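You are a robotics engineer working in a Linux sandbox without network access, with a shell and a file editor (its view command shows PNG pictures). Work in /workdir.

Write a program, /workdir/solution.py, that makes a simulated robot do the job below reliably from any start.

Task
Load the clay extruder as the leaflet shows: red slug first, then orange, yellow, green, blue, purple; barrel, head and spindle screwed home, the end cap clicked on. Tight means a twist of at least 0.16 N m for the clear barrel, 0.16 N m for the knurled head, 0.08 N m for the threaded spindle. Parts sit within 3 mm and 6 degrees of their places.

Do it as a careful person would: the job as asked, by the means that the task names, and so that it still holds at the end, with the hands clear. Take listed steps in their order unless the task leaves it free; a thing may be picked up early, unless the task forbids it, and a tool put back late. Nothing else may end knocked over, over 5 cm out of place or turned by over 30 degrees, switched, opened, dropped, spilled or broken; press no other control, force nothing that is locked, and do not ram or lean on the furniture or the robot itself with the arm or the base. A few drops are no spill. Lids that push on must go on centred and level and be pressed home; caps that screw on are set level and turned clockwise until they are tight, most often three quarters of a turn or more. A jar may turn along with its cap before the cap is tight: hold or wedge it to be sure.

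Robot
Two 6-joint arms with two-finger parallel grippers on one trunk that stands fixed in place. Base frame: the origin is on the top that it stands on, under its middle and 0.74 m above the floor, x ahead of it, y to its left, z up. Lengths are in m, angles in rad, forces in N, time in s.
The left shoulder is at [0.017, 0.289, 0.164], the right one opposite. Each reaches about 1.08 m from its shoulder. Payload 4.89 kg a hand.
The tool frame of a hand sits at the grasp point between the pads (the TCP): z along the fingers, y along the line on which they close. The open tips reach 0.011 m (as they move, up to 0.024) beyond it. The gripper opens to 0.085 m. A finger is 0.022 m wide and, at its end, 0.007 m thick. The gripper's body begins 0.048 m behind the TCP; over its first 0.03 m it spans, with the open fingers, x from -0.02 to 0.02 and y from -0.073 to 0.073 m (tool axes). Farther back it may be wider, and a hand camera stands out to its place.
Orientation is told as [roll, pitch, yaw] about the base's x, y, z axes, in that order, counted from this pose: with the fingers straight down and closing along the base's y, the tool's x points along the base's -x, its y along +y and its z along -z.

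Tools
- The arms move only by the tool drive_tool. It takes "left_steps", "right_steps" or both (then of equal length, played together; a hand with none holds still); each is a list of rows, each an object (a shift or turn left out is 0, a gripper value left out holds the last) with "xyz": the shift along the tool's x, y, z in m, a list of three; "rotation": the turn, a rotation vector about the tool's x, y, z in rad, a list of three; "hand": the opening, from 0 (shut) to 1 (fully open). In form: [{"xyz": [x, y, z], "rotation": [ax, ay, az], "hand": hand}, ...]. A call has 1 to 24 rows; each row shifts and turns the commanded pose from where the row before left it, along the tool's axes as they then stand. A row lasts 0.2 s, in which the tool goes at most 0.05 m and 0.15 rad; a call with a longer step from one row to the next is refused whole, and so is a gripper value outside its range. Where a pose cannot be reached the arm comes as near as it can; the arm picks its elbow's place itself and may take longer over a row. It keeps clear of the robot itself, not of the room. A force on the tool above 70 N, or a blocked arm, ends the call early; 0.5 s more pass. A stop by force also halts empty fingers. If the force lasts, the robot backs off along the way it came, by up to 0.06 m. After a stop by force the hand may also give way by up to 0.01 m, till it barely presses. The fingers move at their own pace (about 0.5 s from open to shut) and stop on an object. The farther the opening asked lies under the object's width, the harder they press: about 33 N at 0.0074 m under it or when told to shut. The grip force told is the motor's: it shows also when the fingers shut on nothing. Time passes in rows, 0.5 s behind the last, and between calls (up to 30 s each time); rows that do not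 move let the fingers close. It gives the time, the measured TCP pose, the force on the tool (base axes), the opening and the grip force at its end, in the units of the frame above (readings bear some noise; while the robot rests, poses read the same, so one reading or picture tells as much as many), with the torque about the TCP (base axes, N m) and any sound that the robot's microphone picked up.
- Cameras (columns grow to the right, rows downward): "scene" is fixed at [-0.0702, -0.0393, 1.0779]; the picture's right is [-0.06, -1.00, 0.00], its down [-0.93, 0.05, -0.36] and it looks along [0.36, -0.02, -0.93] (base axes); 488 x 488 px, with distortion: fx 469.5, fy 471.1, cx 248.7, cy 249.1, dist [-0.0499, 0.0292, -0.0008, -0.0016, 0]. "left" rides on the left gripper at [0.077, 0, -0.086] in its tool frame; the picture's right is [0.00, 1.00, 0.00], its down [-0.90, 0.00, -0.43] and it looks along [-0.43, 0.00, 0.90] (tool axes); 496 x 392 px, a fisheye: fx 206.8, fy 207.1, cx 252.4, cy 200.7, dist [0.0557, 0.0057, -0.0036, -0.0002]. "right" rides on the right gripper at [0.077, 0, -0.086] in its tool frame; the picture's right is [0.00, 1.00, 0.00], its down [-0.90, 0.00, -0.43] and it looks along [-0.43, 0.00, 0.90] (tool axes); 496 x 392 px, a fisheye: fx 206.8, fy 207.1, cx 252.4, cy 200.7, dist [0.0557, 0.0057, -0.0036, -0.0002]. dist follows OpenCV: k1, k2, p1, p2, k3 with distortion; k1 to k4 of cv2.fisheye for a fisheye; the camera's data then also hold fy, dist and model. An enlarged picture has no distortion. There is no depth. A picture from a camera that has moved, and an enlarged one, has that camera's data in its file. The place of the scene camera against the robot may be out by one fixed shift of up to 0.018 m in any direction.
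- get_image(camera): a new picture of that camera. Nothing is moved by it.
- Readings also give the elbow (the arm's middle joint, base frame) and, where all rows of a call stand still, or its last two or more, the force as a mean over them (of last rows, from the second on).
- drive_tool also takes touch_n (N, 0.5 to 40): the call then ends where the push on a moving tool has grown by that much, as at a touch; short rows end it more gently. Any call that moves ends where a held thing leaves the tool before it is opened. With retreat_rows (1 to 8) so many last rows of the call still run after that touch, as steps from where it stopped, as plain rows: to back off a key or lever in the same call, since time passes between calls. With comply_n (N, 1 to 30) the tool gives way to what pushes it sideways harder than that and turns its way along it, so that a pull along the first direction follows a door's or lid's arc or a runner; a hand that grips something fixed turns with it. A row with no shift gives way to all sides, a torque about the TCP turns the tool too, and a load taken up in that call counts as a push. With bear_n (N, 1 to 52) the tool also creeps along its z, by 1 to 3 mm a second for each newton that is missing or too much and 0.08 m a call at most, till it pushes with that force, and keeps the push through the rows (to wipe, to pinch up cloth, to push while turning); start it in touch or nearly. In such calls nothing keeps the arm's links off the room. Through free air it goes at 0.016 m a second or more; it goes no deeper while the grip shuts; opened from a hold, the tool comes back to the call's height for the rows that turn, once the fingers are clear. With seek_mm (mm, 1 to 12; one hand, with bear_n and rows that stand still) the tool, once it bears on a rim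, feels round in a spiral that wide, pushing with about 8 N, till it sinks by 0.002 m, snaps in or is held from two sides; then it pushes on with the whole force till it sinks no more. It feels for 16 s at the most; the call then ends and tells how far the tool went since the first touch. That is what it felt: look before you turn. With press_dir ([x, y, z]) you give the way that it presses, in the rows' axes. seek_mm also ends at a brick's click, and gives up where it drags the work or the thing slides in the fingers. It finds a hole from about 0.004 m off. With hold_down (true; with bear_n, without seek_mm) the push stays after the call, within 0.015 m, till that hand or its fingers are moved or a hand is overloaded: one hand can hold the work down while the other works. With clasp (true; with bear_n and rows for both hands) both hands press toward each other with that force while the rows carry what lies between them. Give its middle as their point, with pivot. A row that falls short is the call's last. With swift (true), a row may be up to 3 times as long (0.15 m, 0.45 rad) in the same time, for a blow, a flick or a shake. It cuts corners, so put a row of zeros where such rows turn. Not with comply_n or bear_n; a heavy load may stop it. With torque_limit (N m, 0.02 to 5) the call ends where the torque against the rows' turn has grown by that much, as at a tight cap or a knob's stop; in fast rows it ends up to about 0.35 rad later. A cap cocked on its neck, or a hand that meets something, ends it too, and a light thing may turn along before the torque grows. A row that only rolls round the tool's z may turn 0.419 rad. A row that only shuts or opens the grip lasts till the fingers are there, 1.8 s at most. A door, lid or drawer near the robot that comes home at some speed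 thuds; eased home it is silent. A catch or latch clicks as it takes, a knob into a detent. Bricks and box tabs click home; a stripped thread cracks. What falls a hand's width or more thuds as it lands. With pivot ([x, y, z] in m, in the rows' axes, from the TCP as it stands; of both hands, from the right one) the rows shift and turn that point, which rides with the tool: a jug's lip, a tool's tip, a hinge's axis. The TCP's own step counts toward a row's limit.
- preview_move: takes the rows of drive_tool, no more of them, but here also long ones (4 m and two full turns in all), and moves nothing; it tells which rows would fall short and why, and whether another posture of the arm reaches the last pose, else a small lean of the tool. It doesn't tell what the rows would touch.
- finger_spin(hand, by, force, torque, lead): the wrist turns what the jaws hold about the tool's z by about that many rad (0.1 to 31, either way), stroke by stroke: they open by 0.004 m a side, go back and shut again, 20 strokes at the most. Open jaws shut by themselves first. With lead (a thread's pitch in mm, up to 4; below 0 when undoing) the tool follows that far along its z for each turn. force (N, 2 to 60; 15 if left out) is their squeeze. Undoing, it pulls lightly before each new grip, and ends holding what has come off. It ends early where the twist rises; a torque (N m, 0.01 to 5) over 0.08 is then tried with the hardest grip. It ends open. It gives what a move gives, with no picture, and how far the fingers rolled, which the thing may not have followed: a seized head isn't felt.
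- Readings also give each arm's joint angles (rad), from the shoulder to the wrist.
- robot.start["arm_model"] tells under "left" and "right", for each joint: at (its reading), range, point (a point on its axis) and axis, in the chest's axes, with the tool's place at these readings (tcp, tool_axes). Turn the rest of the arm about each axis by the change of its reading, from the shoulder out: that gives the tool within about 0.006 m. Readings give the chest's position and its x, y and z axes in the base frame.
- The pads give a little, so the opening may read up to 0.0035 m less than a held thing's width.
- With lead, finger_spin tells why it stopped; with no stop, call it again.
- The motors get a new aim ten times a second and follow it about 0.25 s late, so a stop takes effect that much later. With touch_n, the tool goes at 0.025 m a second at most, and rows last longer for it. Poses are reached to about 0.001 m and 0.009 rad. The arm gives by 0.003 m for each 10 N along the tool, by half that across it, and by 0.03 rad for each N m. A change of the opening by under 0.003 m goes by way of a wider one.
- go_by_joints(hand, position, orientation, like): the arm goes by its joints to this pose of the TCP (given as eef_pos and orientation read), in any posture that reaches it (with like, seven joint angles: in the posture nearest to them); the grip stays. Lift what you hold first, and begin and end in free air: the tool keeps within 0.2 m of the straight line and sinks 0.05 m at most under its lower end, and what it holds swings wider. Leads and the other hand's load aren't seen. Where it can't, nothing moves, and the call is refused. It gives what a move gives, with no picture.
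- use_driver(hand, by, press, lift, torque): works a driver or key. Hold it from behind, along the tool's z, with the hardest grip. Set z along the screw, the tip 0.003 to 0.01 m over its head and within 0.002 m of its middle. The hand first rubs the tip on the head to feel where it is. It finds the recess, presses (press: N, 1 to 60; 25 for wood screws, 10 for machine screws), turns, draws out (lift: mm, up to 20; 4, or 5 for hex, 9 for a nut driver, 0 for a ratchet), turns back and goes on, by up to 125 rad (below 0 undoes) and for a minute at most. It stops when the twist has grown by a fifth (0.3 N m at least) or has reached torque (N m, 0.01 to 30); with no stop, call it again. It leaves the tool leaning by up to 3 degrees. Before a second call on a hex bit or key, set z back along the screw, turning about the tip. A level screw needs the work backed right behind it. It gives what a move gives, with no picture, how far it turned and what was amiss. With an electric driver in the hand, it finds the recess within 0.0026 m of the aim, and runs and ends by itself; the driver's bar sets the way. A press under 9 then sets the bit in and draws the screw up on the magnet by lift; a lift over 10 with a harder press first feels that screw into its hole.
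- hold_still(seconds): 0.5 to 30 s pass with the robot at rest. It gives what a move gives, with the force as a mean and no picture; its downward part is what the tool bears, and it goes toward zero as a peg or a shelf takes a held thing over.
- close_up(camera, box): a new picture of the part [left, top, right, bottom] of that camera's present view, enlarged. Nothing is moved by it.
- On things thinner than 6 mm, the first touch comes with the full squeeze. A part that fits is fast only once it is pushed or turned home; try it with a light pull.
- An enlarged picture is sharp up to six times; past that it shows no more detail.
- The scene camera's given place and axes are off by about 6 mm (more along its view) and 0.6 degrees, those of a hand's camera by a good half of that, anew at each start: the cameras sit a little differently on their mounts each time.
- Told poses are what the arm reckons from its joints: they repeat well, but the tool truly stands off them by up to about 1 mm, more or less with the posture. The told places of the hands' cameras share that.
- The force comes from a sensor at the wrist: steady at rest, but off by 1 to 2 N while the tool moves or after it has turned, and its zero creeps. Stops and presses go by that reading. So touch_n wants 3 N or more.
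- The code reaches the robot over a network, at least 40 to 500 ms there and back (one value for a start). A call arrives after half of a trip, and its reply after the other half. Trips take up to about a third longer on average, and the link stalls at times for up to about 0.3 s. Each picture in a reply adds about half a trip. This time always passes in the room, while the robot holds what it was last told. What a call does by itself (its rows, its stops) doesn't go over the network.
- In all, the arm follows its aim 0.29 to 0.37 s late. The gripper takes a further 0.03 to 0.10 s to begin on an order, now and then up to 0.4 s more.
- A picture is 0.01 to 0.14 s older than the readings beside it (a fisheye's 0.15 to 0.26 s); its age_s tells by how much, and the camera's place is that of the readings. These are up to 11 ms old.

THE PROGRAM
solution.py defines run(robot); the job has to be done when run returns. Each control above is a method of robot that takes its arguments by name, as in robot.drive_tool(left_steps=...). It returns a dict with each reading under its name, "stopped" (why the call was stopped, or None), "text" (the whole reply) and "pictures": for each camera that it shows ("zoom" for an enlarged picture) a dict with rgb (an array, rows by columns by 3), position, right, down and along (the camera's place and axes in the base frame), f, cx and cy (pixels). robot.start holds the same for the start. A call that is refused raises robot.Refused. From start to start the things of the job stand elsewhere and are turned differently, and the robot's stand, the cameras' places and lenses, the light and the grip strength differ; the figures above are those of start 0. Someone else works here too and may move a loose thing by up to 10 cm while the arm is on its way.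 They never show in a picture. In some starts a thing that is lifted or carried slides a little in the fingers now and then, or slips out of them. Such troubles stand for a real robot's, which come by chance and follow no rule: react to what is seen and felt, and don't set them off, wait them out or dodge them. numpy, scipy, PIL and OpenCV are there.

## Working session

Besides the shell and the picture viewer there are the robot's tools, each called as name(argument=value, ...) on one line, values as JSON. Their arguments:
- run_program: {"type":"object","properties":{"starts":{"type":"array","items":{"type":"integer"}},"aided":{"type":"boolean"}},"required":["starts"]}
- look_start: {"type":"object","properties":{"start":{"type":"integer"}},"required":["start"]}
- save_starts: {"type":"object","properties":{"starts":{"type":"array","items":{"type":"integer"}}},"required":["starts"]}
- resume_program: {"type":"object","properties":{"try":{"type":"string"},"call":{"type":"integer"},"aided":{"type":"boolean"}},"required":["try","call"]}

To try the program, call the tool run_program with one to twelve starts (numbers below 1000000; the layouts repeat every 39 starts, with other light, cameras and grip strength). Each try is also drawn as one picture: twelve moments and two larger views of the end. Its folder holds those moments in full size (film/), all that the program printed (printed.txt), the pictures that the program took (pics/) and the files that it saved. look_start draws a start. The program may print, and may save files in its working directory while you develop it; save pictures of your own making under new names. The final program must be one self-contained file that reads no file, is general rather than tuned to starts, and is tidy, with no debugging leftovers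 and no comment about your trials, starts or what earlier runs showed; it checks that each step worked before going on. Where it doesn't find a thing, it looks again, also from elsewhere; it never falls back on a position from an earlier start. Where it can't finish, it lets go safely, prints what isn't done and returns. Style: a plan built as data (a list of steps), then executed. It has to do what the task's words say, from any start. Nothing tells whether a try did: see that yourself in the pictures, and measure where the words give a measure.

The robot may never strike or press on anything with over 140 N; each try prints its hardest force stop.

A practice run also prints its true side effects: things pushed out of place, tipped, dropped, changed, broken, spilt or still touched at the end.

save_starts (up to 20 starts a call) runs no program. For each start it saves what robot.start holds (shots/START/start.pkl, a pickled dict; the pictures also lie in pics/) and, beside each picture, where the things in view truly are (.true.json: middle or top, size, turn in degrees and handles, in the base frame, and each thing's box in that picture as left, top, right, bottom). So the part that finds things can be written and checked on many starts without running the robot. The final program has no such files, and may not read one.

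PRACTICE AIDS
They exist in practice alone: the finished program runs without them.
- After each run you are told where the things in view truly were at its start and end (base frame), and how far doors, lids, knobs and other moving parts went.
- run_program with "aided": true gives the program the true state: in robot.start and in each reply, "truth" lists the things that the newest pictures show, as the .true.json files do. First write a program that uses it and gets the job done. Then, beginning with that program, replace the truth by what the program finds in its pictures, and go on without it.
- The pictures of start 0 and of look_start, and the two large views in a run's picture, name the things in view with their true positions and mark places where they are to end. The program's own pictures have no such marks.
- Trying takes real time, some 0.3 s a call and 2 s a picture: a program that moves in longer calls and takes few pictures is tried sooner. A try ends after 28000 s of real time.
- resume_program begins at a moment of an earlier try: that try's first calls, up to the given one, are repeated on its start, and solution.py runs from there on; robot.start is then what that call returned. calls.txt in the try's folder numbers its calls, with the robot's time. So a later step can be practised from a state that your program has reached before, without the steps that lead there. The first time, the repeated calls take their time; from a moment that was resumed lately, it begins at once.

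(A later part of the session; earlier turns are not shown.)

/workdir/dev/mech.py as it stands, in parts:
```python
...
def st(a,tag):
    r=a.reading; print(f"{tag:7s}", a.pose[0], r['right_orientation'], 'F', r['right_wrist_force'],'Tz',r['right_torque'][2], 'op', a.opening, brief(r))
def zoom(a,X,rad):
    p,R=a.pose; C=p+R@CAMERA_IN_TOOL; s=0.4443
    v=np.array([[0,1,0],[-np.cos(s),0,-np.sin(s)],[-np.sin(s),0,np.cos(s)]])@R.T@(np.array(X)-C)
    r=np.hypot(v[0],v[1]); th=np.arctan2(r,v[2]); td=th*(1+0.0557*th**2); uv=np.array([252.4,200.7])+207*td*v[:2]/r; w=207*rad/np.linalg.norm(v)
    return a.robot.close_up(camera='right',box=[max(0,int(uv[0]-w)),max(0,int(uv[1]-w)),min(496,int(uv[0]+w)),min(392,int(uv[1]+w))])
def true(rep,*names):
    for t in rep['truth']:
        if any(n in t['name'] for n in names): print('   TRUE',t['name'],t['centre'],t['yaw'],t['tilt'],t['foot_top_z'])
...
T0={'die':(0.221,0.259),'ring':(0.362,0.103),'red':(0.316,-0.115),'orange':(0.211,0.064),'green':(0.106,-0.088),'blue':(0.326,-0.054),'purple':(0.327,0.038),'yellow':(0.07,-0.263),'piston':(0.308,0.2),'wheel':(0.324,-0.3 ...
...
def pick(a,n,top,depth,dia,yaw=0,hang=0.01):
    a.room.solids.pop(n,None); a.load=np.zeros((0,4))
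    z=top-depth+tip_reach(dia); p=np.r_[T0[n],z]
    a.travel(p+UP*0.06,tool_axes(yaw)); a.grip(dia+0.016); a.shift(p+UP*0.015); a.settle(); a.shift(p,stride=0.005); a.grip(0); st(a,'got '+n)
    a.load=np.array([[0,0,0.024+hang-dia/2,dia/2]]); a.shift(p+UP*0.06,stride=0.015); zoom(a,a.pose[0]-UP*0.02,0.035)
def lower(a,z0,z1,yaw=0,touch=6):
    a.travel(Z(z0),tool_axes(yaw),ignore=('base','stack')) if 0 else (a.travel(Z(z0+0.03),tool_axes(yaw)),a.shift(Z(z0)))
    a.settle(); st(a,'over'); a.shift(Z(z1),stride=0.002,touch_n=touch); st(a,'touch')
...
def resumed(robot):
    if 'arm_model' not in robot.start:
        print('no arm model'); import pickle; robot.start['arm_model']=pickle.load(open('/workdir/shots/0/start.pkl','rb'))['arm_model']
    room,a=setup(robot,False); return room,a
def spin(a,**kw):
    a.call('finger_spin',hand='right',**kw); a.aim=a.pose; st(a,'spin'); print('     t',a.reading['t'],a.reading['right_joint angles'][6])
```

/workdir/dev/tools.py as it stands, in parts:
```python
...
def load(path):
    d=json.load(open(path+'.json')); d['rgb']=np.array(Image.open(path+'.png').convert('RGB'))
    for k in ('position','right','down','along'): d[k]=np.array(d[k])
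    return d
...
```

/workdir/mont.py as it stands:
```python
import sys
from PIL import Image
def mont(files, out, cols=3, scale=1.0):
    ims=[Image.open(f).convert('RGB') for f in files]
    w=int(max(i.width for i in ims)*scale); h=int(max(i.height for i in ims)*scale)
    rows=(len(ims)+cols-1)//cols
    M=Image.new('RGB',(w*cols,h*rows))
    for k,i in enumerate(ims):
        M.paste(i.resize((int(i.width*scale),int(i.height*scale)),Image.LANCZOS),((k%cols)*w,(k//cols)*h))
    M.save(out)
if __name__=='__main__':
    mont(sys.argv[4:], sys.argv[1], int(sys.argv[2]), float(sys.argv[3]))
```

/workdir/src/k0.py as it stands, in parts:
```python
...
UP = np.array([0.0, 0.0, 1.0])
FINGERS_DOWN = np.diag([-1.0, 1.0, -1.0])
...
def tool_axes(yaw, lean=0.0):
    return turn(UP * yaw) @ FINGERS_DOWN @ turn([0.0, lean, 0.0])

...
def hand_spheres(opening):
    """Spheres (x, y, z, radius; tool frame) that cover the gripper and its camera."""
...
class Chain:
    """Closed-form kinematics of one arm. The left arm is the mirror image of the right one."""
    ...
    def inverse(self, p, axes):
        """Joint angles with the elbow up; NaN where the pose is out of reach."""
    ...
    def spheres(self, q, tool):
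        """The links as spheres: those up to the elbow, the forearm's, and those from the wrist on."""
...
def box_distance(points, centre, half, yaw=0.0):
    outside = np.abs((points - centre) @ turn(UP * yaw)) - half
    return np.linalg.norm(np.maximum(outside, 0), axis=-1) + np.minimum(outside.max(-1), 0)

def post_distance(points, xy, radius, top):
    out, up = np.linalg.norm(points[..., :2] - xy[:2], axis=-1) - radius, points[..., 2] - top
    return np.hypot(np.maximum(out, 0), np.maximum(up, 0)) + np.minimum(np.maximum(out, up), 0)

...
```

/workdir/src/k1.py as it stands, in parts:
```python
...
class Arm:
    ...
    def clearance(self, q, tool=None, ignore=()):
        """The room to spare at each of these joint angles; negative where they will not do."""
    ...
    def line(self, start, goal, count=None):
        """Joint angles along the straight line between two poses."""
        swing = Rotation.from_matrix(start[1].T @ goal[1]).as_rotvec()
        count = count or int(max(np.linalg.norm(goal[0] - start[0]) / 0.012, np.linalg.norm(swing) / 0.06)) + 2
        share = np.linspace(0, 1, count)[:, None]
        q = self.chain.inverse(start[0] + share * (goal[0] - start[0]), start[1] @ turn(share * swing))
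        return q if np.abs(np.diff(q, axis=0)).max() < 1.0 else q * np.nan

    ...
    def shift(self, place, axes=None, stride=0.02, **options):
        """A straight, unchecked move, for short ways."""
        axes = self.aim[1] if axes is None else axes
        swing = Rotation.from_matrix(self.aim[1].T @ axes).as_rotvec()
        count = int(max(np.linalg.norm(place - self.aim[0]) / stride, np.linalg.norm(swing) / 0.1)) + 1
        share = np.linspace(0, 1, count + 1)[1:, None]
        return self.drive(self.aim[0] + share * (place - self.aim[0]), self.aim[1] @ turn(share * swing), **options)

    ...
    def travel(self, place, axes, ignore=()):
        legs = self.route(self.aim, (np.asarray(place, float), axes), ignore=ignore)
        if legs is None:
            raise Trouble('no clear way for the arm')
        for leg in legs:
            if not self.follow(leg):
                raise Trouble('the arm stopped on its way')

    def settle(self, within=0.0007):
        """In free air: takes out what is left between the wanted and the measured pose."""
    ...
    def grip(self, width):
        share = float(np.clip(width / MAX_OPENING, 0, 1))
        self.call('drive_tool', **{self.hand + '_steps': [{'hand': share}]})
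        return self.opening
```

```bash
cd /workdir && cat src/k1.py && cat dev/mech.py && cat dev/e9.py && cat last.sh
```

```text
class Trouble(Exception):
    """A step did not go as it should; it may be worth another attempt."""

class Room:
    """What the arm keeps clear of, as named distance functions."""

    def __init__(self):
        self.solids = {'table': lambda points: points[..., 2] + 0.0005,
                       'trunk': lambda points: trunk_distance(points) - 0.004}

    def distance(self, points, ignore=()):
        return np.min([solid(points) for name, solid in self.solids.items() if name not in ignore], 0)

class Arm:
    """One arm: its commanded pose, collision-checked moves and the gripper."""

    def __init__(self, robot, hand, room):
        self.robot, self.hand, self.room = robot, hand, room
        self.chain = Chain(hand, robot.start)
        self.reading = robot.start
        self.aim = self.pose
        self.load = np.zeros((0, 4))

    @property
    def pose(self):
        axes = Rotation.from_euler('xyz', self.reading[self.hand + '_orientation']).as_matrix() @ FINGERS_DOWN
        return np.array(self.reading[self.hand + '_eef_pos']), axes

    @property
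    def opening(self):
        return self.reading[self.hand + '_opening']

    @property
    def joints(self):
        return self.chain.inverse(*self.aim)[0]

    def shape(self):
        return np.vstack([hand_spheres(self.opening), self.load])

    def clearance(self, q, tool=None, ignore=()):
        """The room to spare at each of these joint angles; negative where they will not do."""
        q = np.atleast_2d(q)
        spare = np.full(len(q), -1.0)
        allowed = self.chain.allows(q)
        if allowed.any():
            root, fore, end = self.chain.spheres(q[allowed], self.shape() if tool is None else tool)
            moving = np.concatenate([root[:, 5:], fore, end], 1)
            spare[allowed] = np.minimum.reduce([
                (self.room.distance(moving[..., :3], ignore) - moving[..., 3]).min(1),
                gap_between(end, root[:, :19]) - 0.031, gap_between(end[:, 13:], fore) - 0.01])
        return spare

    def line(self, start, goal, count=None):
        """Joint angles along the straight line between two poses."""
        swing = Rotation.from_matrix(start[1].T @ goal[1]).as_rotvec()
        count = count or int(max(np.linalg.norm(goal[0] - start[0]) / 0.012, np.linalg.norm(swing) / 0.06)) + 2
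        share = np.linspace(0, 1, count)[:, None]
        q = self.chain.inverse(start[0] + share * (goal[0] - start[0]), start[1] @ turn(share * swing))
        return q if np.abs(np.diff(q, axis=0)).max() < 1.0 else q * np.nan

    def route(self, start, goal, tool=None, ignore=()):
        """Legs of joint angles that lead clear of everything from one pose to another, or None."""
        def sweep(a, b):
            qa, qb = self.chain.inverse(*a)[0], self.chain.inverse(*b)[0]
            return np.linspace(qa, qb, int(np.nan_to_num(np.abs(qb - qa).max()) / 0.025) + 2)

        def raised(pose, height):
            return np.array([pose[0][0], pose[0][1], max(pose[0][2], height)]), pose[1]

        def backed(pose, way):
            return pose[0] - way * pose[1][:, 2], pose[1]

        def options():
            yield [self.line(start, goal)]
            yield [sweep(start, goal)]
            lowest = min(start[0][2], goal[0][2])
            for height in lowest + np.arange(0.03, 0.4, 0.04):
                a, b = raised(start, height), raised(goal, height)
                for middle in (self.line, sweep):
                    yield [self.line(start, a), middle(a, b), self.line(b, goal)]
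            for way in (0.0, 0.04, 0.09, 0.15):
                a, b = backed(start, way), backed(goal, way)
                yield [self.line(start, a), sweep(a, b), self.line(b, goal)]
                for place in ([0.3, -0.2, 0.34], [0.25, 0.0, 0.4], [0.38, -0.45, 0.34]):
                    for yaw in (0.0, 1.5, -1.5):
                        via = (np.array(place) * self.chain.mirror, tool_axes(yaw))
                        yield [self.line(start, a), sweep(a, via), sweep(via, b), self.line(b, goal)]

        ends = self.clearance(np.vstack([self.chain.inverse(*start), self.chain.inverse(*goal)]), tool, ignore)
        if ends[1] < -0.002:
            return None
        for legs in options():
            legs = [leg for leg in legs if not np.abs(leg[0] - leg[-1]).max() < 1e-6] or legs[:1]
            q = np.vstack(legs)
            if np.isnan(q).any():
                continue
            places = self.chain.forward(q)[0]
            gone, left = (np.linalg.norm(places - pose[0], axis=1) for pose in (start, goal))
            needed = np.minimum(np.minimum(ends[0] + 0.04 * gone, ends[1] + 0.04 * left), 0.015) - 0.003
            if (self.clearance(q, tool, ignore) >= needed).all():
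                return legs
        return None

    def call(self, tool, **arguments):
        self.reading = getattr(self.robot, tool)(**arguments)
        return self.reading

    def drive(self, places, axes, **options):
        """Drives through these poses, one a row. Tells whether the last was reached without a stop."""
        for first in range(0, len(places), 24):
            rows, origin = [], self.aim[0]
            for place, frame in zip(places[first:first + 24], axes[first:first + 24]):
                rows.append({'xyz': (self.aim[1].T @ (place - self.aim[0])).tolist(),
                             'rotation': Rotation.from_matrix(self.aim[1].T @ frame).as_rotvec().tolist()})
                self.aim = (place, frame)
            reply = self.call('drive_tool', **{self.hand + '_steps': rows}, **options)
            if reply['stopped'] and "on the row's line" in reply['text'] and np.linalg.norm(self.aim[0] - origin) > 0:
                way = unit(self.aim[0] - origin)
                self.aim = (origin + way * ((self.pose[0] - origin) @ way), self.aim[1])
                return False
            astray = Rotation.from_matrix(self.aim[1].T @ self.pose[1]).magnitude()
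            if reply['stopped'] or np.linalg.norm(self.pose[0] - self.aim[0]) > 0.005 or astray > 0.04:
                self.aim = self.pose
                return False
        return True

    def shift(self, place, axes=None, stride=0.02, **options):
        """A straight, unchecked move, for short ways."""
        axes = self.aim[1] if axes is None else axes
        swing = Rotation.from_matrix(self.aim[1].T @ axes).as_rotvec()
        count = int(max(np.linalg.norm(place - self.aim[0]) / stride, np.linalg.norm(swing) / 0.1)) + 1
        share = np.linspace(0, 1, count + 1)[1:, None]
        return self.drive(self.aim[0] + share * (place - self.aim[0]), self.aim[1] @ turn(share * swing), **options)

    def follow(self, q):
        """Drives along a leg of joint angles, easing in and out."""
        places, axes = self.chain.forward(q)
        turned = Rotation.from_matrix(np.swapaxes(axes[:-1], 1, 2) @ axes[1:]).magnitude()
        effort = np.max([np.linalg.norm(np.diff(places, axis=0), axis=1) / 0.036, turned / 0.125,
                         np.abs(np.diff(q, axis=0)).max(1) / 0.16], 0)
        effort = np.r_[0, np.cumsum(effort + 1e-9)]
        count = int(effort[-1]) + 1
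        pace = np.r_[0.5, np.ones(count - 1), 0.5] if count > 1 else np.ones(1)
        marks = np.cumsum(pace) / pace.sum() * effort[-1]
        return self.drive(*self.chain.forward(np.stack([np.interp(marks, effort, angle) for angle in q.T], 1)))

    def travel(self, place, axes, ignore=()):
        legs = self.route(self.aim, (np.asarray(place, float), axes), ignore=ignore)
        if legs is None:
            raise Trouble('no clear way for the arm')
        for leg in legs:
            if not self.follow(leg):
                raise Trouble('the arm stopped on its way')

    def settle(self, within=0.0007):
        """In free air: takes out what is left between the wanted and the measured pose."""
        wanted = self.aim
        for _ in range(3):
            place, axes = self.pose
            offset, swing = wanted[0] - place, Rotation.from_matrix(axes.T @ wanted[1]).as_rotvec()
            if np.linalg.norm(offset) < within and np.linalg.norm(swing) < 0.011:
                break
            share = 1.0 if np.linalg.norm(offset) > 0.002 else 0.6
            self.aim = (wanted[0] - share * offset, wanted[1] @ turn(-swing * (np.linalg.norm(swing) > 0.011)))
            self.shift(*wanted)

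    def grip(self, width):
        share = float(np.clip(width / MAX_OPENING, 0, 1))
        self.call('drive_tool', **{self.hand + '_steps': [{'hand': share}]})
        return self.opening
np.set_printoptions(precision=4, suppress=True, linewidth=200)
def brief(rep):
    skip=('t:','left_','right_','chest','right joints','left joints','stops so')
    return ' | '.join(l for l in rep['text'].split('\n') if not l.startswith(skip)).replace('the commanded pose now lies on the row\'s line, as far along as the tool got','').replace('the force on the tool changed by as much as was asked','TOUCH').replace('(right hand)','')
def st(a,tag):
    r=a.reading; print(f"{tag:7s}", a.pose[0], r['right_orientation'], 'F', r['right_wrist_force'],'Tz',r['right_torque'][2], 'op', a.opening, brief(r))
def zoom(a,X,rad):
    p,R=a.pose; C=p+R@CAMERA_IN_TOOL; s=0.4443
    v=np.array([[0,1,0],[-np.cos(s),0,-np.sin(s)],[-np.sin(s),0,np.cos(s)]])@R.T@(np.array(X)-C)
    r=np.hypot(v[0],v[1]); th=np.arctan2(r,v[2]); td=th*(1+0.0557*th**2); uv=np.array([252.4,200.7])+207*td*v[:2]/r; w=207*rad/np.linalg.norm(v)
    return a.robot.close_up(camera='right',box=[max(0,int(uv[0]-w)),max(0,int(uv[1]-w)),min(496,int(uv[0]+w)),min(392,int(uv[1]+w))])
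def true(rep,*names):
    for t in rep['truth']:
        if any(n in t['name'] for n in names): print('   TRUE',t['name'],t['centre'],t['yaw'],t['tilt'],t['foot_top_z'])
S=np.array([0.2107,-0.0507,0]); Z=lambda z:S+UP*z
T0={'die':(0.221,0.259),'ring':(0.362,0.103),'red':(0.316,-0.115),'orange':(0.211,0.064),'green':(0.106,-0.088),'blue':(0.326,-0.054),'purple':(0.327,0.038),'yellow':(0.07,-0.263),'piston':(0.308,0.2),'wheel':(0.324,-0.379),'barrel':(0.135,0.132),'head':(0.319,0.334),'spindle':(0.298,-0.217),'cap':(0.148,-0.066)}
def setup(robot,park=True):
    room=Room(); a=Arm(robot,'right',room); l=Arm(robot,'left',room)
    if park:
        for x in (a,l): x.shift(np.r_[x.aim[0][:2],0.42],stride=0.04)
        q=l.joints; q1=np.array([q[0],-0.55,1.85,1.3,np.pi/2,0]); l.follow(np.linspace(q,q1,30))
        q2=q1.copy(); q2[0]=-2.7; l.follow(np.linspace(q1,q2,60)); q3=np.array([-2.7,-0.05,1.5,1.45,np.pi/2,0]); print(l.follow(np.linspace(q2,q3,20)), l.pose[0])
    room.solids['leaflet']=lambda P:box_distance(P,[0.55,-0.1,0],[0.11,0.22,0.27])
    room.solids['base']=lambda P:post_distance(P,S,0.035,0.062)
    room.solids['spindle']=lambda P:post_distance(P,np.array(T0['spindle']),0.012,0.11)
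    room.solids['barrel']=lambda P:post_distance(P,np.array(T0['barrel']),0.02,0.112)
    return room,a
def pick(a,n,top,depth,dia,yaw=0,hang=0.01):
    a.room.solids.pop(n,None); a.load=np.zeros((0,4))
    z=top-depth+tip_reach(dia); p=np.r_[T0[n],z]
    a.travel(p+UP*0.06,tool_axes(yaw)); a.grip(dia+0.016); a.shift(p+UP*0.015); a.settle(); a.shift(p,stride=0.005); a.grip(0); st(a,'got '+n)
    a.load=np.array([[0,0,0.024+hang-dia/2,dia/2]]); a.shift(p+UP*0.06,stride=0.015); zoom(a,a.pose[0]-UP*0.02,0.035)
def lower(a,z0,z1,yaw=0,touch=6):
    a.travel(Z(z0),tool_axes(yaw),ignore=('base','stack')) if 0 else (a.travel(Z(z0+0.03),tool_axes(yaw)),a.shift(Z(z0)))
    a.settle(); st(a,'over'); a.shift(Z(z1),stride=0.002,touch_n=touch); st(a,'touch')
def leave(a,w,z,*names):
    a.grip(w); a.load=np.zeros((0,4)); a.shift(Z(z+0.07)); true(zoom(a,Z(z),0.03),*names)
def resumed(robot):
    if 'arm_model' not in robot.start:
        print('no arm model'); import pickle; robot.start['arm_model']=pickle.load(open('/workdir/shots/0/start.pkl','rb'))['arm_model']
    room,a=setup(robot,False); return room,a
def spin(a,**kw):
    a.call('finger_spin',hand='right',**kw); a.aim=a.pose; st(a,'spin'); print('     t',a.reading['t'],a.reading['right_joint angles'][6])
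def run(robot):
    room,a=resumed(robot); room.solids.pop('barrel')
    room.solids['stack']=lambda P:post_distance(P,S,0.02,0.167)
    for n in ('blue','purple'):
        pick(a,n,0.012,0.006,0.021,yaw=-1.0); lower(a,0.2,0.18); leave(a,0.03,0.16,n)
    pick(a,'piston',0.016,0.006,0.0215); lower(a,0.204,0.18); leave(a,0.03,0.16,'piston')
    pick(a,'head',0.022,0.017,0.038); lower(a,0.2,0.17); true(zoom(a,Z(0.17),0.04),'head')
    for k in range(3):
        spin(a,by=25,force=20,torque=0.25,lead=2)
        if 'twist' in a.reading['text']: break
    a.shift(Z(0.24),tool_axes(0)); a.settle(); true(zoom(a,Z(0.175),0.03),'head','barrel')
    room.solids['stack']=lambda P:post_distance(P,S,0.02,0.177)
    a.grip(0.04); a.travel(np.r_[T0['spindle'],0.16],tool_axes(0)); zoom(a,np.r_[T0['spindle'],0.07],0.04)
    pick(a,'spindle',0.109,0.032,0.022,hang=0.06); zoom(a,a.pose[0]-0.06*UP,0.05)
    a.travel(Z(0.285),tool_axes(0)); a.settle(); true(zoom(a,Z(0.19),0.03),'spindle')
    a.shift(Z(0.24),stride=0.002,touch_n=6); st(a,'touch'); true(zoom(a,Z(0.18),0.03),'spindle')
#!/bin/bash
# usage: last.sh [cols scale] ; prints last run and montages its zooms
R=$(ls -d /workdir/runs/* | tail -1); echo $R
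[ -n "$Q" ] || cut -c1-330 $R/printed.txt; tail -1 $R/calls.txt
python3 /workdir/mont.py /workdir/tmp/a.png ${1:-6} ${2:-0.55} $(ls $R/pics/*zoom.png)
```

```bash
cd /workdir && cat dev/tools.py && ls runs && ls shots | head -50 && tail -30 runs/013_start0/calls.txt | cut -c1-200
```

```text
import json, numpy as np, cv2
from PIL import Image
from scipy.optimize import least_squares
from scipy import ndimage as ndi
np.set_printoptions(precision=4, suppress=True, linewidth=200)
def load(path):
    d=json.load(open(path+'.json')); d['rgb']=np.array(Image.open(path+'.png').convert('RGB'))
    for k in ('position','right','down','along'): d[k]=np.array(d[k])
    return d
def axes(p): return np.array([p['right'],p['down'],p['along']])
def proj(p,X):
    v=(np.asarray(X)-p['position'])@axes(p).T
    return np.stack([p['cx']+p['f']*v[...,0]/v[...,2], p['cy']+p['f']*v[...,1]/v[...,2]],-1)
def ray(p,uv):
    uv=np.asarray(uv,float)
    v=np.stack([(uv[...,0]-p['cx'])/p['f'],(uv[...,1]-p['cy'])/p['f'],np.ones(uv.shape[:-1])],-1)@axes(p)
    return v
def onplane(p,uv,z):
    v=ray(p,uv); return p['position']+v*((z-p['position'][2])/v[...,2])[...,None]
def ortho(p,c,z,half,res):
    g=np.arange(-half,half+res/2,res); X,Y=np.meshgrid(c[0]+g,c[1]+g)
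    uv=proj(p,np.stack([X,Y,np.full_like(X,z)],-1)).astype(np.float32)
    return cv2.remap(p['rgb'],uv[...,0],uv[...,1],cv2.INTER_LINEAR)
def tri(ps,uvs):
    A=np.zeros((3,3));b=np.zeros(3)
    for p,uv in zip(ps,uvs):
        v=ray(p,uv); v/=np.linalg.norm(v); M=np.eye(3)-np.outer(v,v); A+=M; b+=M@p['position']
    return np.linalg.solve(A,b)
from scipy.spatial.transform import Rotation as Rot
def fixcam(p,x):
    q=dict(p); A=axes(p); q['position']=p['position']+x[:3]@A
    A2=Rot.from_rotvec(x[3:6]).as_matrix().T@A
    q['right'],q['down'],q['along']=A2; return q
def edges(p,c,r,band,n=90):
    a=np.linspace(0,2*np.pi,n,endpoint=False); d=np.stack([np.cos(a),np.sin(a),0*a],1)
    s=np.linspace(-band,band,41)
    X=c+d[:,None]*(r+s)[None,:,None]; uv=proj(p,X).astype(np.float32)
    im=cv2.GaussianBlur(p['rgb'].astype(np.float32),(0,0),1.0)
    v=cv2.remap(im,uv[...,0],uv[...,1],cv2.INTER_LINEAR)
    g=np.linalg.norm(v[:,2:]-v[:,:-2],axis=2); k=np.clip(g.argmax(1),1,37); i=np.arange(n)
    den=g[i,k-1]-2*g[i,k]+g[i,k+1]; o=np.clip(0.5*(g[i,k-1]-g[i,k+1])/np.minimum(den,-1e-6),-1,1)
    return proj(p,c+d*(r+s[k+1]+o*(s[1]-s[0]))[:,None])
def field(im, eps=3.0, blur=1.0):
    im=cv2.GaussianBlur(im.astype(np.float32),(0,0),blur)
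    gx=cv2.Sobel(im,cv2.CV_32F,1,0)/8; gy=cv2.Sobel(im,cv2.CV_32F,0,1)/8
    xx,yy,xy=(gx*gx).sum(2),(gy*gy).sum(2),(gx*gy).sum(2); d=xx+yy+eps**2
    return (xx-yy)/d,2*xy/d
def ringscore(F,r,w=1.0):
    n=int(r+3*w+1); y,x=np.mgrid[-n:n+1,-n:n+1].astype(np.float32); q=np.hypot(x,y)+1e-6
    k=np.exp(-0.5*((q-r)/w)**2); k/=k.sum()
    return cv2.filter2D(F[0],-1,k*(x*x-y*y)/q**2,borderType=cv2.BORDER_CONSTANT)+cv2.filter2D(F[1],-1,k*2*x*y/q**2,borderType=cv2.BORDER_CONSTANT)
def hough(p,c,r,reach,res=0.00025,sc=(0.94,0.97,1,1.03,1.06)):
    half=r*1.1+reach; F=field(ortho(p,c,c[2],half,res),eps=10); best=(-1,)
    for s in sc:
        S=ringscore(F,r*s/res); j,i=np.unravel_index(S.argmax(),S.shape)
        if S[j,i]>best[0]: best=(S[j,i],np.array([c[0]-half+i*res,c[1]-half+j*res,c[2]]),r*s)
    return best
def projany(p,X):
    v=(np.asarray(X,float)-p['position'])@axes(p).T
    if p.get('model')=='fisheye':
        r=np.hypot(v[...,0],v[...,1]); th=np.arctan2(r,v[...,2]); k=p['dist']
        s=th*(1+k[0]*th**2+k[1]*th**4+k[2]*th**6+k[3]*th**8)/np.maximum(r,1e-9)
        return np.stack([p['cx']+p['f']*v[...,0]*s,p['cy']+p['fy']*v[...,1]*s],-1)
    if p.get('model')=='radial':
        x,y=v[...,0]/v[...,2],v[...,1]/v[...,2]; k=p['dist']; r=x*x+y*y; s=1+k[0]*r+k[1]*r*r
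        return np.stack([p['cx']+p['f']*(x*s+2*k[2]*x*y+k[3]*(r+2*x*x)),p['cy']+p['fy']*(y*s+k[2]*(r+2*y*y)+2*k[3]*x*y)],-1)
    return proj(p,X)
def planeview(p,o,ex,ey,w,h,res,grid=0.05):
    a,b=np.meshgrid(np.arange(0,w,res),np.arange(0,h,res))
    X=np.array(o)+a[...,None]*np.array(ex)+b[...,None]*np.array(ey)
    uv=projany(p,X).astype(np.float32); im=cv2.remap(p['rgb'],uv[...,0],uv[...,1],cv2.INTER_CUBIC)
    if grid:
        n=int(round(grid/res)); im[::n,::2]=(255,0,0); im[::2,::n]=(255,0,0)
    return im
001_start0
003_start0
005_start0
006_start0
007_start0
008_start0
009_start0
010_start0
011_start0
012_start0
013_start0
0
1
10
11
12
13
14
15
16
17
18
19
2
20
21
22
23
24
25
26
3
4
5
6
7
8
9
205 376.5 s drive_tool
206 378.0 s drive_tool
207 378.1 s close_up
208 381.5 s drive_tool
209 382.7 s drive_tool
210 383.6 s drive_tool
211 384.6 s drive_tool
212 385.5 s drive_tool
213 387.9 s drive_tool
214 388.0 s close_up
215 453.7 s finger_spin
216 477.0 s finger_spin
217 478.4 s drive_tool
218 478.5 s close_up
219 479.7 s drive_tool
220 481.8 s drive_tool
221 481.9 s close_up
222 483.0 s drive_tool
223 484.5 s drive_tool
224 485.9 s drive_tool
225 487.4 s drive_tool
226 488.7 s drive_tool
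227 490.5 s drive_tool
228 490.6 s close_up
229 490.8 s close_up
230 491.8 s drive_tool
231 493.9 s drive_tool
232 494.0 s close_up
233 497.1 s drive_tool
234 497.2 s close_up
```

```bash
cd /workdir && cat > dev/e10.py <<'EOF'
def run(robot):
    room,a=resumed(robot); room.solids.pop('barrel'); room.solids.pop('spindle')
    for k in range(4):
        spin(a,by=25,force=20,torque=0.14,lead=2)
        if 'twist' in a.reading['text']: break
    a.grip(0.04); a.shift(Z(0.31)); a.shift(Z(0.32),tool_axes(0)); a.settle(); true(zoom(a,Z(0.24),0.04),'head','barrel','spindle','piston')
    room.solids['stack']=lambda P:post_distance(P,S,0.02,0.27)
    a.grip(0.075); a.travel(np.r_[T0['wheel'],0.09],tool_axes(0)); true(zoom(a,np.r_[T0['wheel'],0.01],0.04),'wheel')
    a.travel(np.r_[T0['cap'],0.36],tool_axes(0))
    true(robot.get_image(camera='scene'),'spindle','head')
EOF
cat src/k0.py src/k1.py dev/mech.py dev/e10.py > solution.py
```

```text
(no output)
```

resume_program(try="013_start0", call=233, aided=true)

```text
start 0: the program ran to its end; ended at 592 s after 11 calls; force stops 0; side effects: none; picture: runs/014_start0/film.png
truly, at the start (base frame, m): brass die middle [0.221, 0.259, 0.006], turned 63.0 degrees; seal ring middle [0.362, 0.103, 0.004], turned -172.0 degrees; red clay slug middle [0.316, -0.115, 0.006], turned -15.0 degrees; orange clay slug middle [0.211, 0.064, 0.006], turned -71.0 degrees; yellow clay slug middle [0.07, -0.263, 0.006], turned 34.0 degrees; green clay slug middle [0.106, -0.088, 0.006], turned 66.0 degrees; blue clay slug middle [0.326, -0.054, 0.006], turned -92.0 degrees; purple clay slug middle [0.327, 0.038, 0.006], turned -13.0 degrees; white piston middle [0.308, 0.2, 0.008], turned 56.0 degrees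; hand wheel middle [0.324, -0.379, 0.006], turned 117.0 degrees; clear barrel middle [0.135, 0.132, 0.056], turned 0.0 degrees; knurled head middle [0.319, 0.334, 0.011], turned 106.0 degrees; threaded spindle middle [0.298, -0.217, 0.058], turned -65.0 degrees; teal end cap middle [0.148, -0.066, 0.008], turned -61.0 degrees; extruder leaflet middle [0.513, -0.102, 0.133], turned -92.0 degrees
truly, at the end (base frame, m): hand wheel middle [0.324, -0.379, 0.006], turned 117.0 degrees; clear barrel middle [0.21, -0.05, 0.108], turned 0.0 degrees; knurled head middle [0.21, -0.05, 0.164], turned 106.0 degrees; threaded spindle middle [0.21, -0.05, 0.213], turned -59.0 degrees; teal end cap middle [0.148, -0.066, 0.008], turned -61.0 degrees; white glazed tile middle [0.18, -0.25, 0.003], turned -90.0 degrees; drilled pine block middle [0.298, -0.217, 0.018], turned -65.0 degrees
spin    [ 0.21   -0.0501  0.2583] [0.014, -0.005, -1.742] F [-0.3, -0.3, -0.7] Tz 0.06 op 0.0326 fingers rolled: 17.453 | strokes: 7
     t 557.6 2.594
spin    [ 0.2106 -0.0498  0.2574] [0.005, -0.014, -0.249] F [0.0, -0.2, -0.1] Tz 0.03 op 0.0326 fingers rolled: 1.414 | strokes: 3 | stopped: the twist at the wrist rose to the torque asked for
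     t 579.8 1.098
   TRUE white piston [0.21, -0.05, 0.15] 68.0 0 [0.142, 0.158]
   TRUE clear barrel [0.21, -0.05, 0.108] 0.0 0 [0.052, 0.163]
   TRUE knurled head [0.21, -0.05, 0.164] 106.0 0 [0.153, 0.175]
   TRUE threaded spindle [0.21, -0.05, 0.213] -59.0 0 [0.162, 0.265]
   TRUE hand wheel [0.324, -0.379, 0.006] 117.0 0 [0.0, 0.012]
   TRUE knurled head [0.21, -0.05, 0.164] 106.0 0 [0.153, 0.175]
   TRUE threaded spindle [0.21, -0.05, 0.213] -59.0 0 [0.162, 0.265]
```

```bash
cd /workdir && Q=1 ./last.sh 3 1.0; ls runs/014_start0/pics | tail -8; cat runs/014_start0/calls.txt | tail -12
```

```text
/workdir/runs/014_start0
244 592.4 s get_image
276_zoom.json
276_zoom.png
280_zoom.json
280_zoom.png
282_scene.json
282_scene.png
233 497.1 s drive_tool
234 557.6 s finger_spin
235 579.8 s finger_spin
236 581.0 s drive_tool
237 582.3 s drive_tool
238 583.7 s drive_tool
239 583.8 s close_up
240 585.0 s drive_tool
241 588.5 s drive_tool
242 588.7 s close_up
243 592.3 s drive_tool
244 592.4 s get_image
```

View /workdir/tmp/a.png

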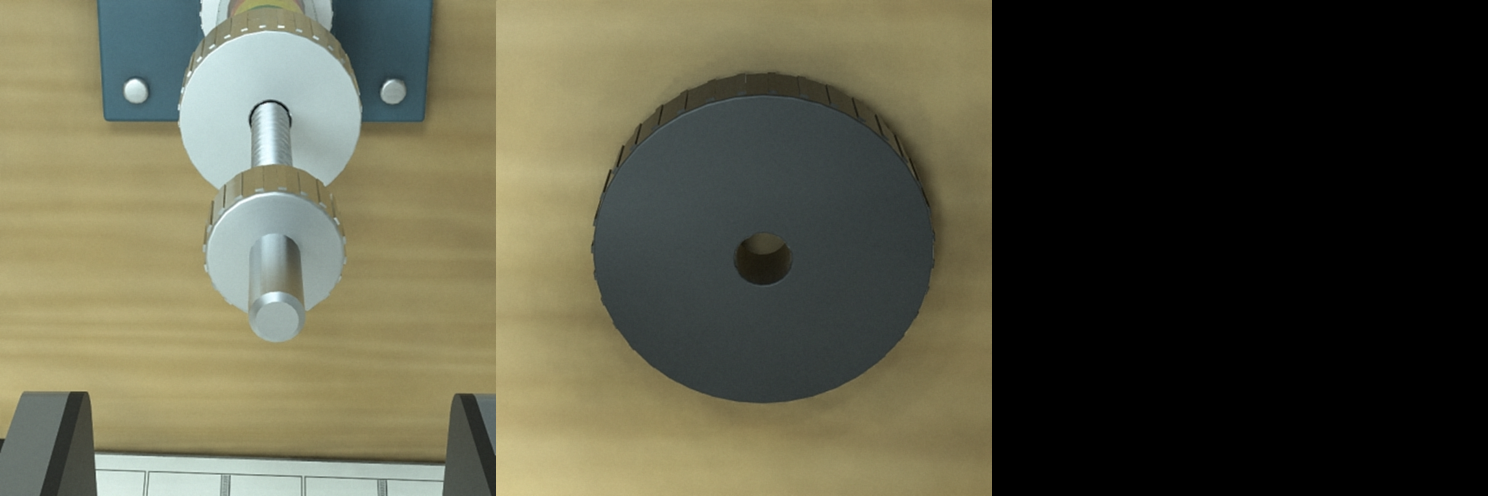

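View /workdir/runs/014_start0/film.png

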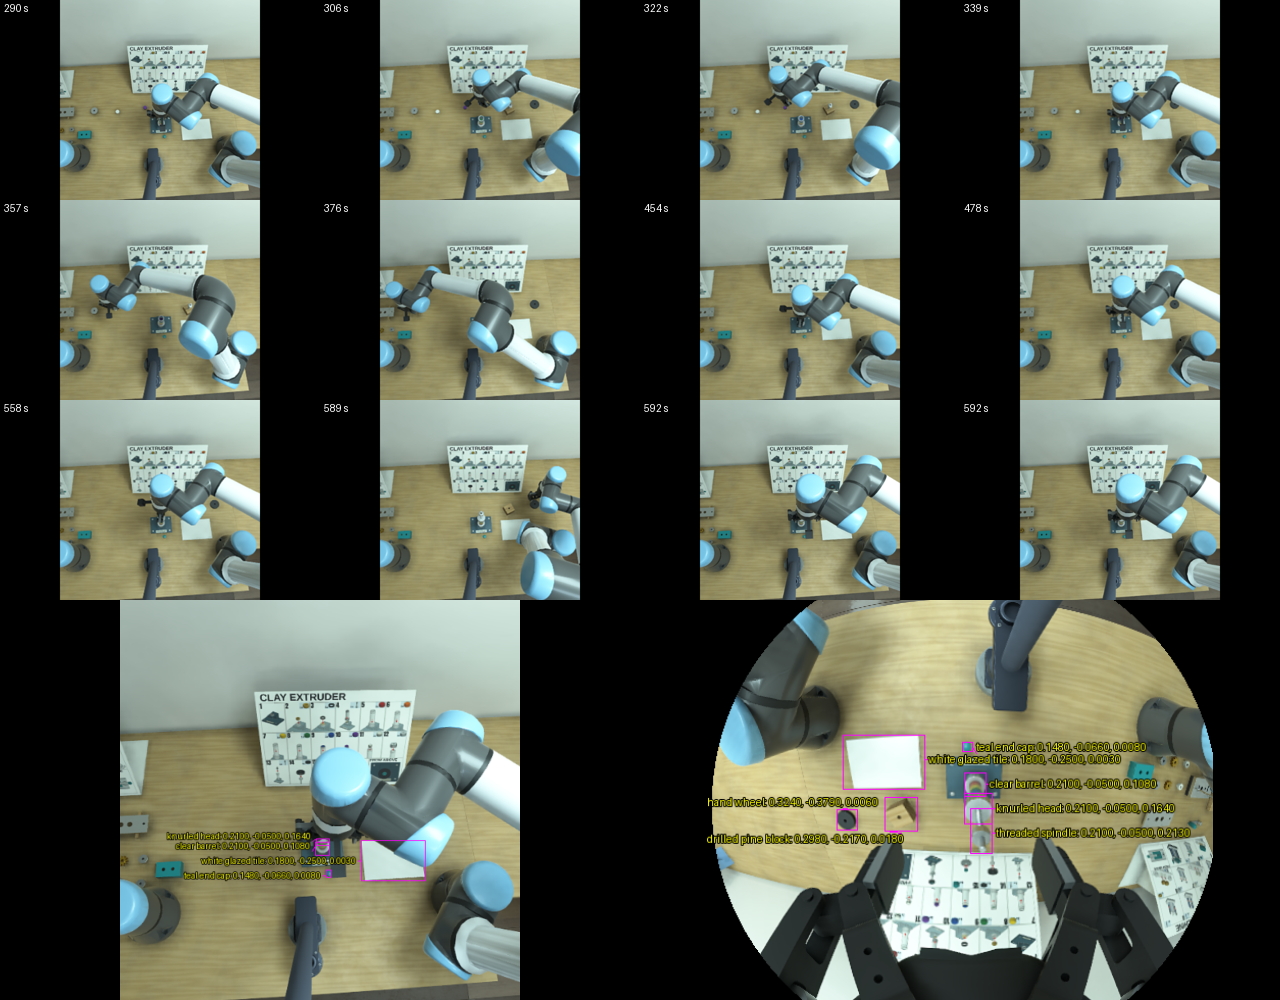

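```bash
cd /workdir && cat > dev/e11.py <<'EOF'
def run(robot):
    room,a=resumed(robot); room.solids.pop('barrel'); room.solids.pop('spindle')
    room.solids['stack']=lambda P:post_distance(P,S,0.02,0.267)
    t=zoom(a,np.r_[T0['wheel'],0.01],0.04)
    T0['wheel']=(0.3242,-0.379)
    pick(a,'wheel',0.012,0.008,0.0545,hang=0.03)
    lower(a,0.29,0.255); true(zoom(a,Z(0.255),0.045),'wheel')
    a.grip(0.07); a.load=np.zeros((0,4)); a.shift(Z(0.32)); true(zoom(a,Z(0.255),0.04),'wheel')
    room.solids['stack']=lambda P:post_distance(P,S,0.028,0.267)
    room.solids.pop('base')
    pick(a,'cap',0.015,0.010,0.018,yaw=0.0,hang=0.01)
    lower(a,0.295,0.265,touch=5); true(zoom(a,Z(0.262),0.03),'cap')
    for n in (10,20,30):
        a.shift(a.aim[0]-UP*0.012,stride=0.002,touch_n=n); st(a,'press'); print(a.reading.keys() if n==10 else ''); true(zoom(a,Z(0.262),0.03),'cap')
        if 'click' in a.reading['text']: break
    a.grip(0.035); a.load=np.zeros((0,4)); a.shift(Z(0.33)); true(zoom(a,Z(0.262),0.04),'wheel','cap')
EOF
cat src/k0.py src/k1.py dev/mech.py dev/e11.py > solution.py
```

```text
(no output)
```

resume_program(try="014_start0", call=241, aided=true)

```text
start 0: the program crashed; ended at 609 s after 17 calls; force stops 0; side effects: none; picture: runs/015_start0/film.png
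truly, at the start (base frame, m): brass die middle [0.221, 0.259, 0.006], turned 63.0 degrees; seal ring middle [0.362, 0.103, 0.004], turned -172.0 degrees; red clay slug middle [0.316, -0.115, 0.006], turned -15.0 degrees; orange clay slug middle [0.211, 0.064, 0.006], turned -71.0 degrees; yellow clay slug middle [0.07, -0.263, 0.006], turned 34.0 degrees; green clay slug middle [0.106, -0.088, 0.006], turned 66.0 degrees; blue clay slug middle [0.326, -0.054, 0.006], turned -92.0 degrees; purple clay slug middle [0.327, 0.038, 0.006], turned -13.0 degrees; white piston middle [0.308, 0.2, 0.008], turned 56.0 degrees; hand wheel middle [0.324, -0.379, 0.006], turned 117.0 degrees; clear barrel middle [0.135, 0.132, 0.056], turned 0.0 degrees; knurled head middle [0.319, 0.334, 0.011], turned 106.0 degrees; threaded spindle middle [0.298, -0.217, 0.058], turned -65.0 degrees; teal end cap middle [0.148, -0.066, 0.008], turned -61.0 degrees; extruder leaflet middle [0.513, -0.102, 0.133], turned -92.0 degrees
truly, at the end (base frame, m): hand wheel middle [0.21, -0.05, 0.25], turned 115.0 degrees; clear barrel middle [0.21, -0.05, 0.108], turned 0.0 degrees; knurled head middle [0.21, -0.05, 0.164], turned 106.0 degrees; threaded spindle middle [0.21, -0.05, 0.213], turned -59.0 degrees; teal end cap middle [0.148, -0.066, 0.008], turned -61.0 degrees; drilled pine block middle [0.298, -0.217, 0.018], turned -65.0 degrees; white glazed tile middle [0.18, -0.25, 0.003], turned -90.0 degrees; extruder leaflet middle [0.513, -0.102, 0.133], turned -92.0 degrees
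got wheel [ 0.3244 -0.379   0.0247] [-0.002, 0.0, -0.001] F [0.3, -0.1, 0.5] Tz 0.01 op 0.0531 
over    [ 0.2111 -0.0512  0.2902] [-0.002, 0.0, -0.001] F [0.5, -0.3, 0.7] Tz 0.03 op 0.0531 
touch   [ 0.2105 -0.0501  0.287 ] [-0.002, 0.002, -0.001] F [-1.2, 0.8, -0.9] Tz -0.01 op 0.0531 stopped in row 5 : TOUCH; 
   TRUE hand wheel [0.211, -0.05, 0.268] 117.0 0 [0.262, 0.275]
   TRUE hand wheel [0.21, -0.05, 0.25] 115.0 0 [0.244, 0.256]
Traceback (most recent call last):
  File "solution.py", line 353, in run
    pick(a,'cap',0.015,0.010,0.018,yaw=0.0,hang=0.01)
    ~~~~^^^^^^^^^^^^^^^^^^^^^^^^^^^^^^^^^^^^^^^^^^^^^
  File "solution.py", line 330, in pick
    a.travel(p+UP*0.06,tool_axes(yaw)); a.grip(dia+0.016); a.shift(p+UP*0.015); a.settle(); a.shift(p,stride=0.005); a.grip(0); st(a,'got '+n)
    ~~~~~~~~^^^^^^^^^^^^^^^^^^^^^^^^^^
  File "solution.py", line 279, in travel
    raise Trouble('no clear way for the arm')
<run_path>.Trouble: no clear way for the arm
```

```bash
cd /workdir && tail -3 runs/015_start0/calls.txt && cat > dev/e12.py <<'EOF'
def run(robot):
    room,a=resumed(robot); room.solids.pop('barrel'); room.solids.pop('spindle')
    room.solids['stack']=lambda P:post_distance(P,S,0.028,0.267)
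    room.solids.pop('base')
    c=np.r_[T0['cap'],0.009]; best=[]
    for yaw in np.arange(-3,3,0.2):
        for lean in (0.25,0.35):
            R=tool_axes(yaw,lean); p=c-R@np.array([-0.004,0,0.019])
            q=a.line((p-0.06*R[:,2],R),(p,R)); best.append((np.nan_to_num(a.clearance(q,hand_spheres(0.032),ignore=('table',)),nan=-1).min(),yaw,lean))
    best.sort(); print(best[-3:]); _,yaw,lean=best[-1]
    R=tool_axes(yaw,lean); p=c-R@np.array([-0.004,0,0.019])
    a.grip(0.032); a.travel(p-0.06*R[:,2],R); a.shift(p-0.02*R[:,2]); a.settle(); a.shift(p,stride=0.005); a.grip(0); st(a,'got'); a.shift(p+UP*0.05)
    T0['cap']=(0.33,-0.05); c2=np.r_[T0['cap'],0.009]; R2=tool_axes(1.57,lean); p2=c2-R2@np.array([-0.004,0,0.019])
    a.travel(p2+UP*0.03,R2); a.settle(); a.shift(p2-UP*0.003,stride=0.002,touch_n=4); st(a,'set'); a.grip(0.032); a.shift(p2+UP*0.05); true(zoom(a,c2,0.03),'cap')
    pick(a,'cap',0.015,0.010,0.018,yaw=1.57,hang=0.01)
    lower(a,0.295,0.265,touch=5); true(zoom(a,Z(0.262),0.03),'cap')
    for n in (10,20,30):
        a.shift(a.aim[0]-UP*0.012,stride=0.002,touch_n=n); st(a,'press'); print(a.reading.keys() if n==10 else ''); true(zoom(a,Z(0.262),0.03),'cap')
        if 'click' in a.reading['text']: break
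    a.grip(0.035); a.load=np.zeros((0,4)); a.shift(Z(0.33)); true(zoom(a,Z(0.262),0.04),'wheel','cap')
EOF
cat src/k0.py src/k1.py dev/mech.py dev/e12.py > solution.py
```

```text
256 607.7 s drive_tool
257 608.8 s drive_tool
258 608.9 s close_up
```

resume_program(try="015_start0", call=257, aided=true)

```text
start 0: the program ran to its end; ended at 670 s after 36 calls; force stops 0; side effects: none; picture: runs/016_start0/film.png
truly, at the start (base frame, m): brass die middle [0.221, 0.259, 0.006], turned 63.0 degrees; seal ring middle [0.362, 0.103, 0.004], turned -172.0 degrees; red clay slug middle [0.316, -0.115, 0.006], turned -15.0 degrees; orange clay slug middle [0.211, 0.064, 0.006], turned -71.0 degrees; yellow clay slug middle [0.07, -0.263, 0.006], turned 34.0 degrees; green clay slug middle [0.106, -0.088, 0.006], turned 66.0 degrees; blue clay slug middle [0.326, -0.054, 0.006], turned -92.0 degrees; purple clay slug middle [0.327, 0.038, 0.006], turned -13.0 degrees; white piston middle [0.308, 0.2, 0.008], turned 56.0 degrees; hand wheel middle [0.324, -0.379, 0.006], turned 117.0 degrees; clear barrel middle [0.135, 0.132, 0.056], turned 0.0 degrees; knurled head middle [0.319, 0.334, 0.011], turned 106.0 degrees; threaded spindle middle [0.298, -0.217, 0.058], turned -65.0 degrees; teal end cap middle [0.148, -0.066, 0.008], turned -61.0 degrees; extruder leaflet middle [0.513, -0.102, 0.133], turned -92.0 degrees
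truly, at the end (base frame, m): hand wheel middle [0.209, -0.05, 0.25], turned 116.0 degrees; clear barrel middle [0.21, -0.05, 0.108], turned 0.0 degrees; knurled head middle [0.21, -0.05, 0.164], turned 106.0 degrees; threaded spindle middle [0.21, -0.05, 0.213], turned -59.0 degrees; teal end cap middle [0.217, -0.05, 0.267], turned 47.0 degrees; drilled pine block middle [0.298, -0.217, 0.018], turned -65.0 degrees; white glazed tile middle [0.18, -0.25, 0.003], turned -90.0 degrees; extruder leaflet middle [0.513, -0.102, 0.133], turned -92.0 degrees
oat64(-1.799999999999999), 0.25), (np.float64(0.0003016797178652039), np.float64(2.2000000000000046), 0.35), (np.float64(0.0013952959909957832), np.float64(-1.799999999999999), 0.35)]
got     [ 0.1478 -0.0693  0.0284] [0.003, 0.351, -1.801] F [-1.4, 0.2, -0.8] Tz -0.05 op 0.0176 
set     [ 0.338  -0.0448  0.0437] [-0.007, 0.346, 1.567] F [0.6, -0.1, -1.0] Tz -0.01 op 0.0176 the right forearm leant on something, up to 74 N | hardest press of base, trunk or arm so far: 74 N | stopped in row 17 : the arm was blocked (forearm on something outside); the commanded pose is now the measured one
   TRUE teal end cap [0.34, -0.045, 0.008] 134.0 0 [0.0, 0.015]
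got cap [ 0.3295 -0.0503  0.0298] [-0.002, 0.002, 1.569] F [-1.2, -0.5, 3.3] Tz 0.06 op 0.0179 hardest press of base, trunk or arm so far: 74 N
over    [ 0.2104 -0.0511  0.2954] [0.002, -0.003, 0.002] F [0.4, -0.1, -1.6] Tz 0.12 op 0.0179 hardest press of base, trunk or arm so far: 74 N
touch   [ 0.2104 -0.051   0.2933] [0.002, -0.003, 0.002] F [0.5, 0.1, 1.4] Tz -0.03 op 0.0179 hardest press of base, trunk or arm so far: 74 N | stopped in row 4 : TOUCH; 
   TRUE teal end cap [0.215, -0.051, 0.272] 40.0 7 [0.263, 0.28]
press   [ 0.211  -0.0503  0.2923] [0.002, -0.003, 0.002] F [-0.2, -0.4, 1.1] Tz -0.01 op 0.0179 hardest press of base, trunk or arm so far: 74 N | stopped in row 5 : TOUCH; 
dict_keys(['stopped', 'text', 't', 'left_eef_pos', 'left_orientation', 'left_wrist_force', 'left_torque', 'left_opening', 'left_grip_force', 'left_joint angles', 'left_elbow', 'right_eef_pos', 'right_orientation', 'right_wrist_force', 'right_torque', 'right_opening', 'right_grip_force', 'right_joint angles', 'right_elbow', "right joints allow a turn about the tool's z of", 'chest position', 'chest axes', 'hardest press of base, trunk or arm so far', 'stops so far', 'stopped in row 5 (right hand)', 'truth', 'pictures'])
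   TRUE teal end cap [0.216, -0.051, 0.271] 39.0 12 [0.261, 0.281]
press   [ 0.2114 -0.0504  0.2859] [0.007, -0.009, 0.002] F [2.4, 2.1, 14.4] Tz 0.02 op 0.0179 hardest press of base, trunk or arm so far: 74 N

   TRUE teal end cap [0.216, -0.051, 0.267] 44.0 41 [0.253, 0.281]
press   [ 0.2117 -0.0496  0.2803] [0.009, -0.018, 0.002] F [1.7, -1.3, 28.0] Tz -0.03 op 0.0176 hardest press of base, trunk or arm so far: 74 N

   TRUE teal end cap [0.217, -0.05, 0.266] 46.0 45 [0.252, 0.28]
   TRUE hand wheel [0.209, -0.05, 0.25] 116.0 0 [0.244, 0.256]
   TRUE teal end cap [0.217, -0.05, 0.267] 47.0 47 [0.252, 0.281]
```

```bash
cd /workdir && cat > tmp/c.py <<'EOF'
exec(open('src/k0.py').read()); exec(open('src/k1.py').read())
import pickle
np.set_printoptions(precision=4,suppress=True,linewidth=200)
s=pickle.load(open('shots/0/start.pkl','rb'))
ch=Chain('right',s)
R=Rotation.from_euler('xyz',[-0.007, 0.346, 1.567]).as_matrix()@FINGERS_DOWN
q=ch.inverse(np.array([0.338,-0.0448,0.0437]),R); print(q)
root,fore,end=ch.spheres(q,hand_spheres(0.018))
S=np.array([0.2107,-0.0507,0])
for n,sp in (('fore',fore[0]),('end',end[0,:13])):
    print(n); print(np.c_[sp,post_distance(sp[:,:3],S,0.028,0.256)-sp[:,3],post_distance(sp[:,:3],S,0.004,0.265)-sp[:,3],box_distance(sp[:,:3],[0.55,-0.1,0],[0.11,0.22,0.27])-sp[:,3]])
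EOF
python3 tmp/c.py; ls runs/016_start0/film | head -20
```

```text
[[ 0.7732  0.3283  2.0056  2.0913  1.8201 -0.7645]]
fore
[[ 0.1531 -0.3193  0.5663  0.042   0.3544  0.363   0.3704]
 [ 0.1734 -0.2995  0.5392  0.042   0.3188  0.3274  0.3369]
 [ 0.1936 -0.2797  0.5121  0.042   0.284   0.2926  0.3034]
 [ 0.2139 -0.2599  0.485   0.042   0.2501  0.2589  0.27  ]
 [ 0.2342 -0.2401  0.4579  0.042   0.2174  0.2266  0.2367]
 [ 0.2545 -0.2203  0.4308  0.042   0.1866  0.1964  0.2035]
 [ 0.2747 -0.2006  0.4037  0.042   0.1581  0.169   0.1706]
 [ 0.295  -0.1808  0.3767  0.042   0.1332  0.1458  0.138 ]
 [ 0.3153 -0.161   0.3496  0.042   0.1133  0.1285  0.1059]
 [ 0.3356 -0.1412  0.3225  0.042   0.1006  0.1188  0.0749]
 [ 0.3558 -0.1214  0.2954  0.042   0.0971  0.1184  0.0459]]
end
[[ 0.3698 -0.1357  0.2954  0.044   0.1134  0.135   0.0306]
 [ 0.3441 -0.1094  0.2954  0.044   0.0802  0.101   0.0552]
 [ 0.3185 -0.0831  0.2954  0.044   0.0493  0.0687  0.0801]
 [ 0.2928 -0.0568  0.2954  0.044   0.0231  0.04    0.1054]
 [ 0.2671 -0.0305  0.2954  0.044   0.0067  0.0197  0.1307]
 [ 0.2532 -0.0441  0.3002  0.044   0.0027  0.0086  0.1452]
 [ 0.281  -0.017   0.2906  0.044   0.0168  0.0343  0.1163]
 [ 0.3088  0.0102  0.281   0.044   0.047   0.0686  0.0876]
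 [ 0.3366  0.0373  0.2714  0.044   0.0825  0.1057  0.0594]
 [ 0.3365  0.0458  0.2949  0.044   0.0922  0.1134  0.0625]
 [ 0.3367  0.0333  0.2604  0.044   0.0795  0.1034  0.0593]
 [ 0.3369  0.0209  0.2259  0.044   0.0731  0.0971  0.0591]
 [ 0.3371  0.0084  0.1914  0.044   0.0676  0.0916  0.0589]]
00_585s.png
01_585s.png
02_616s.png
03_616s.png
04_616s.png
05_616s.png
06_649s.png
07_649s.png
08_649s.png
09_649s.png
10_670s.png
11_670s.png
```

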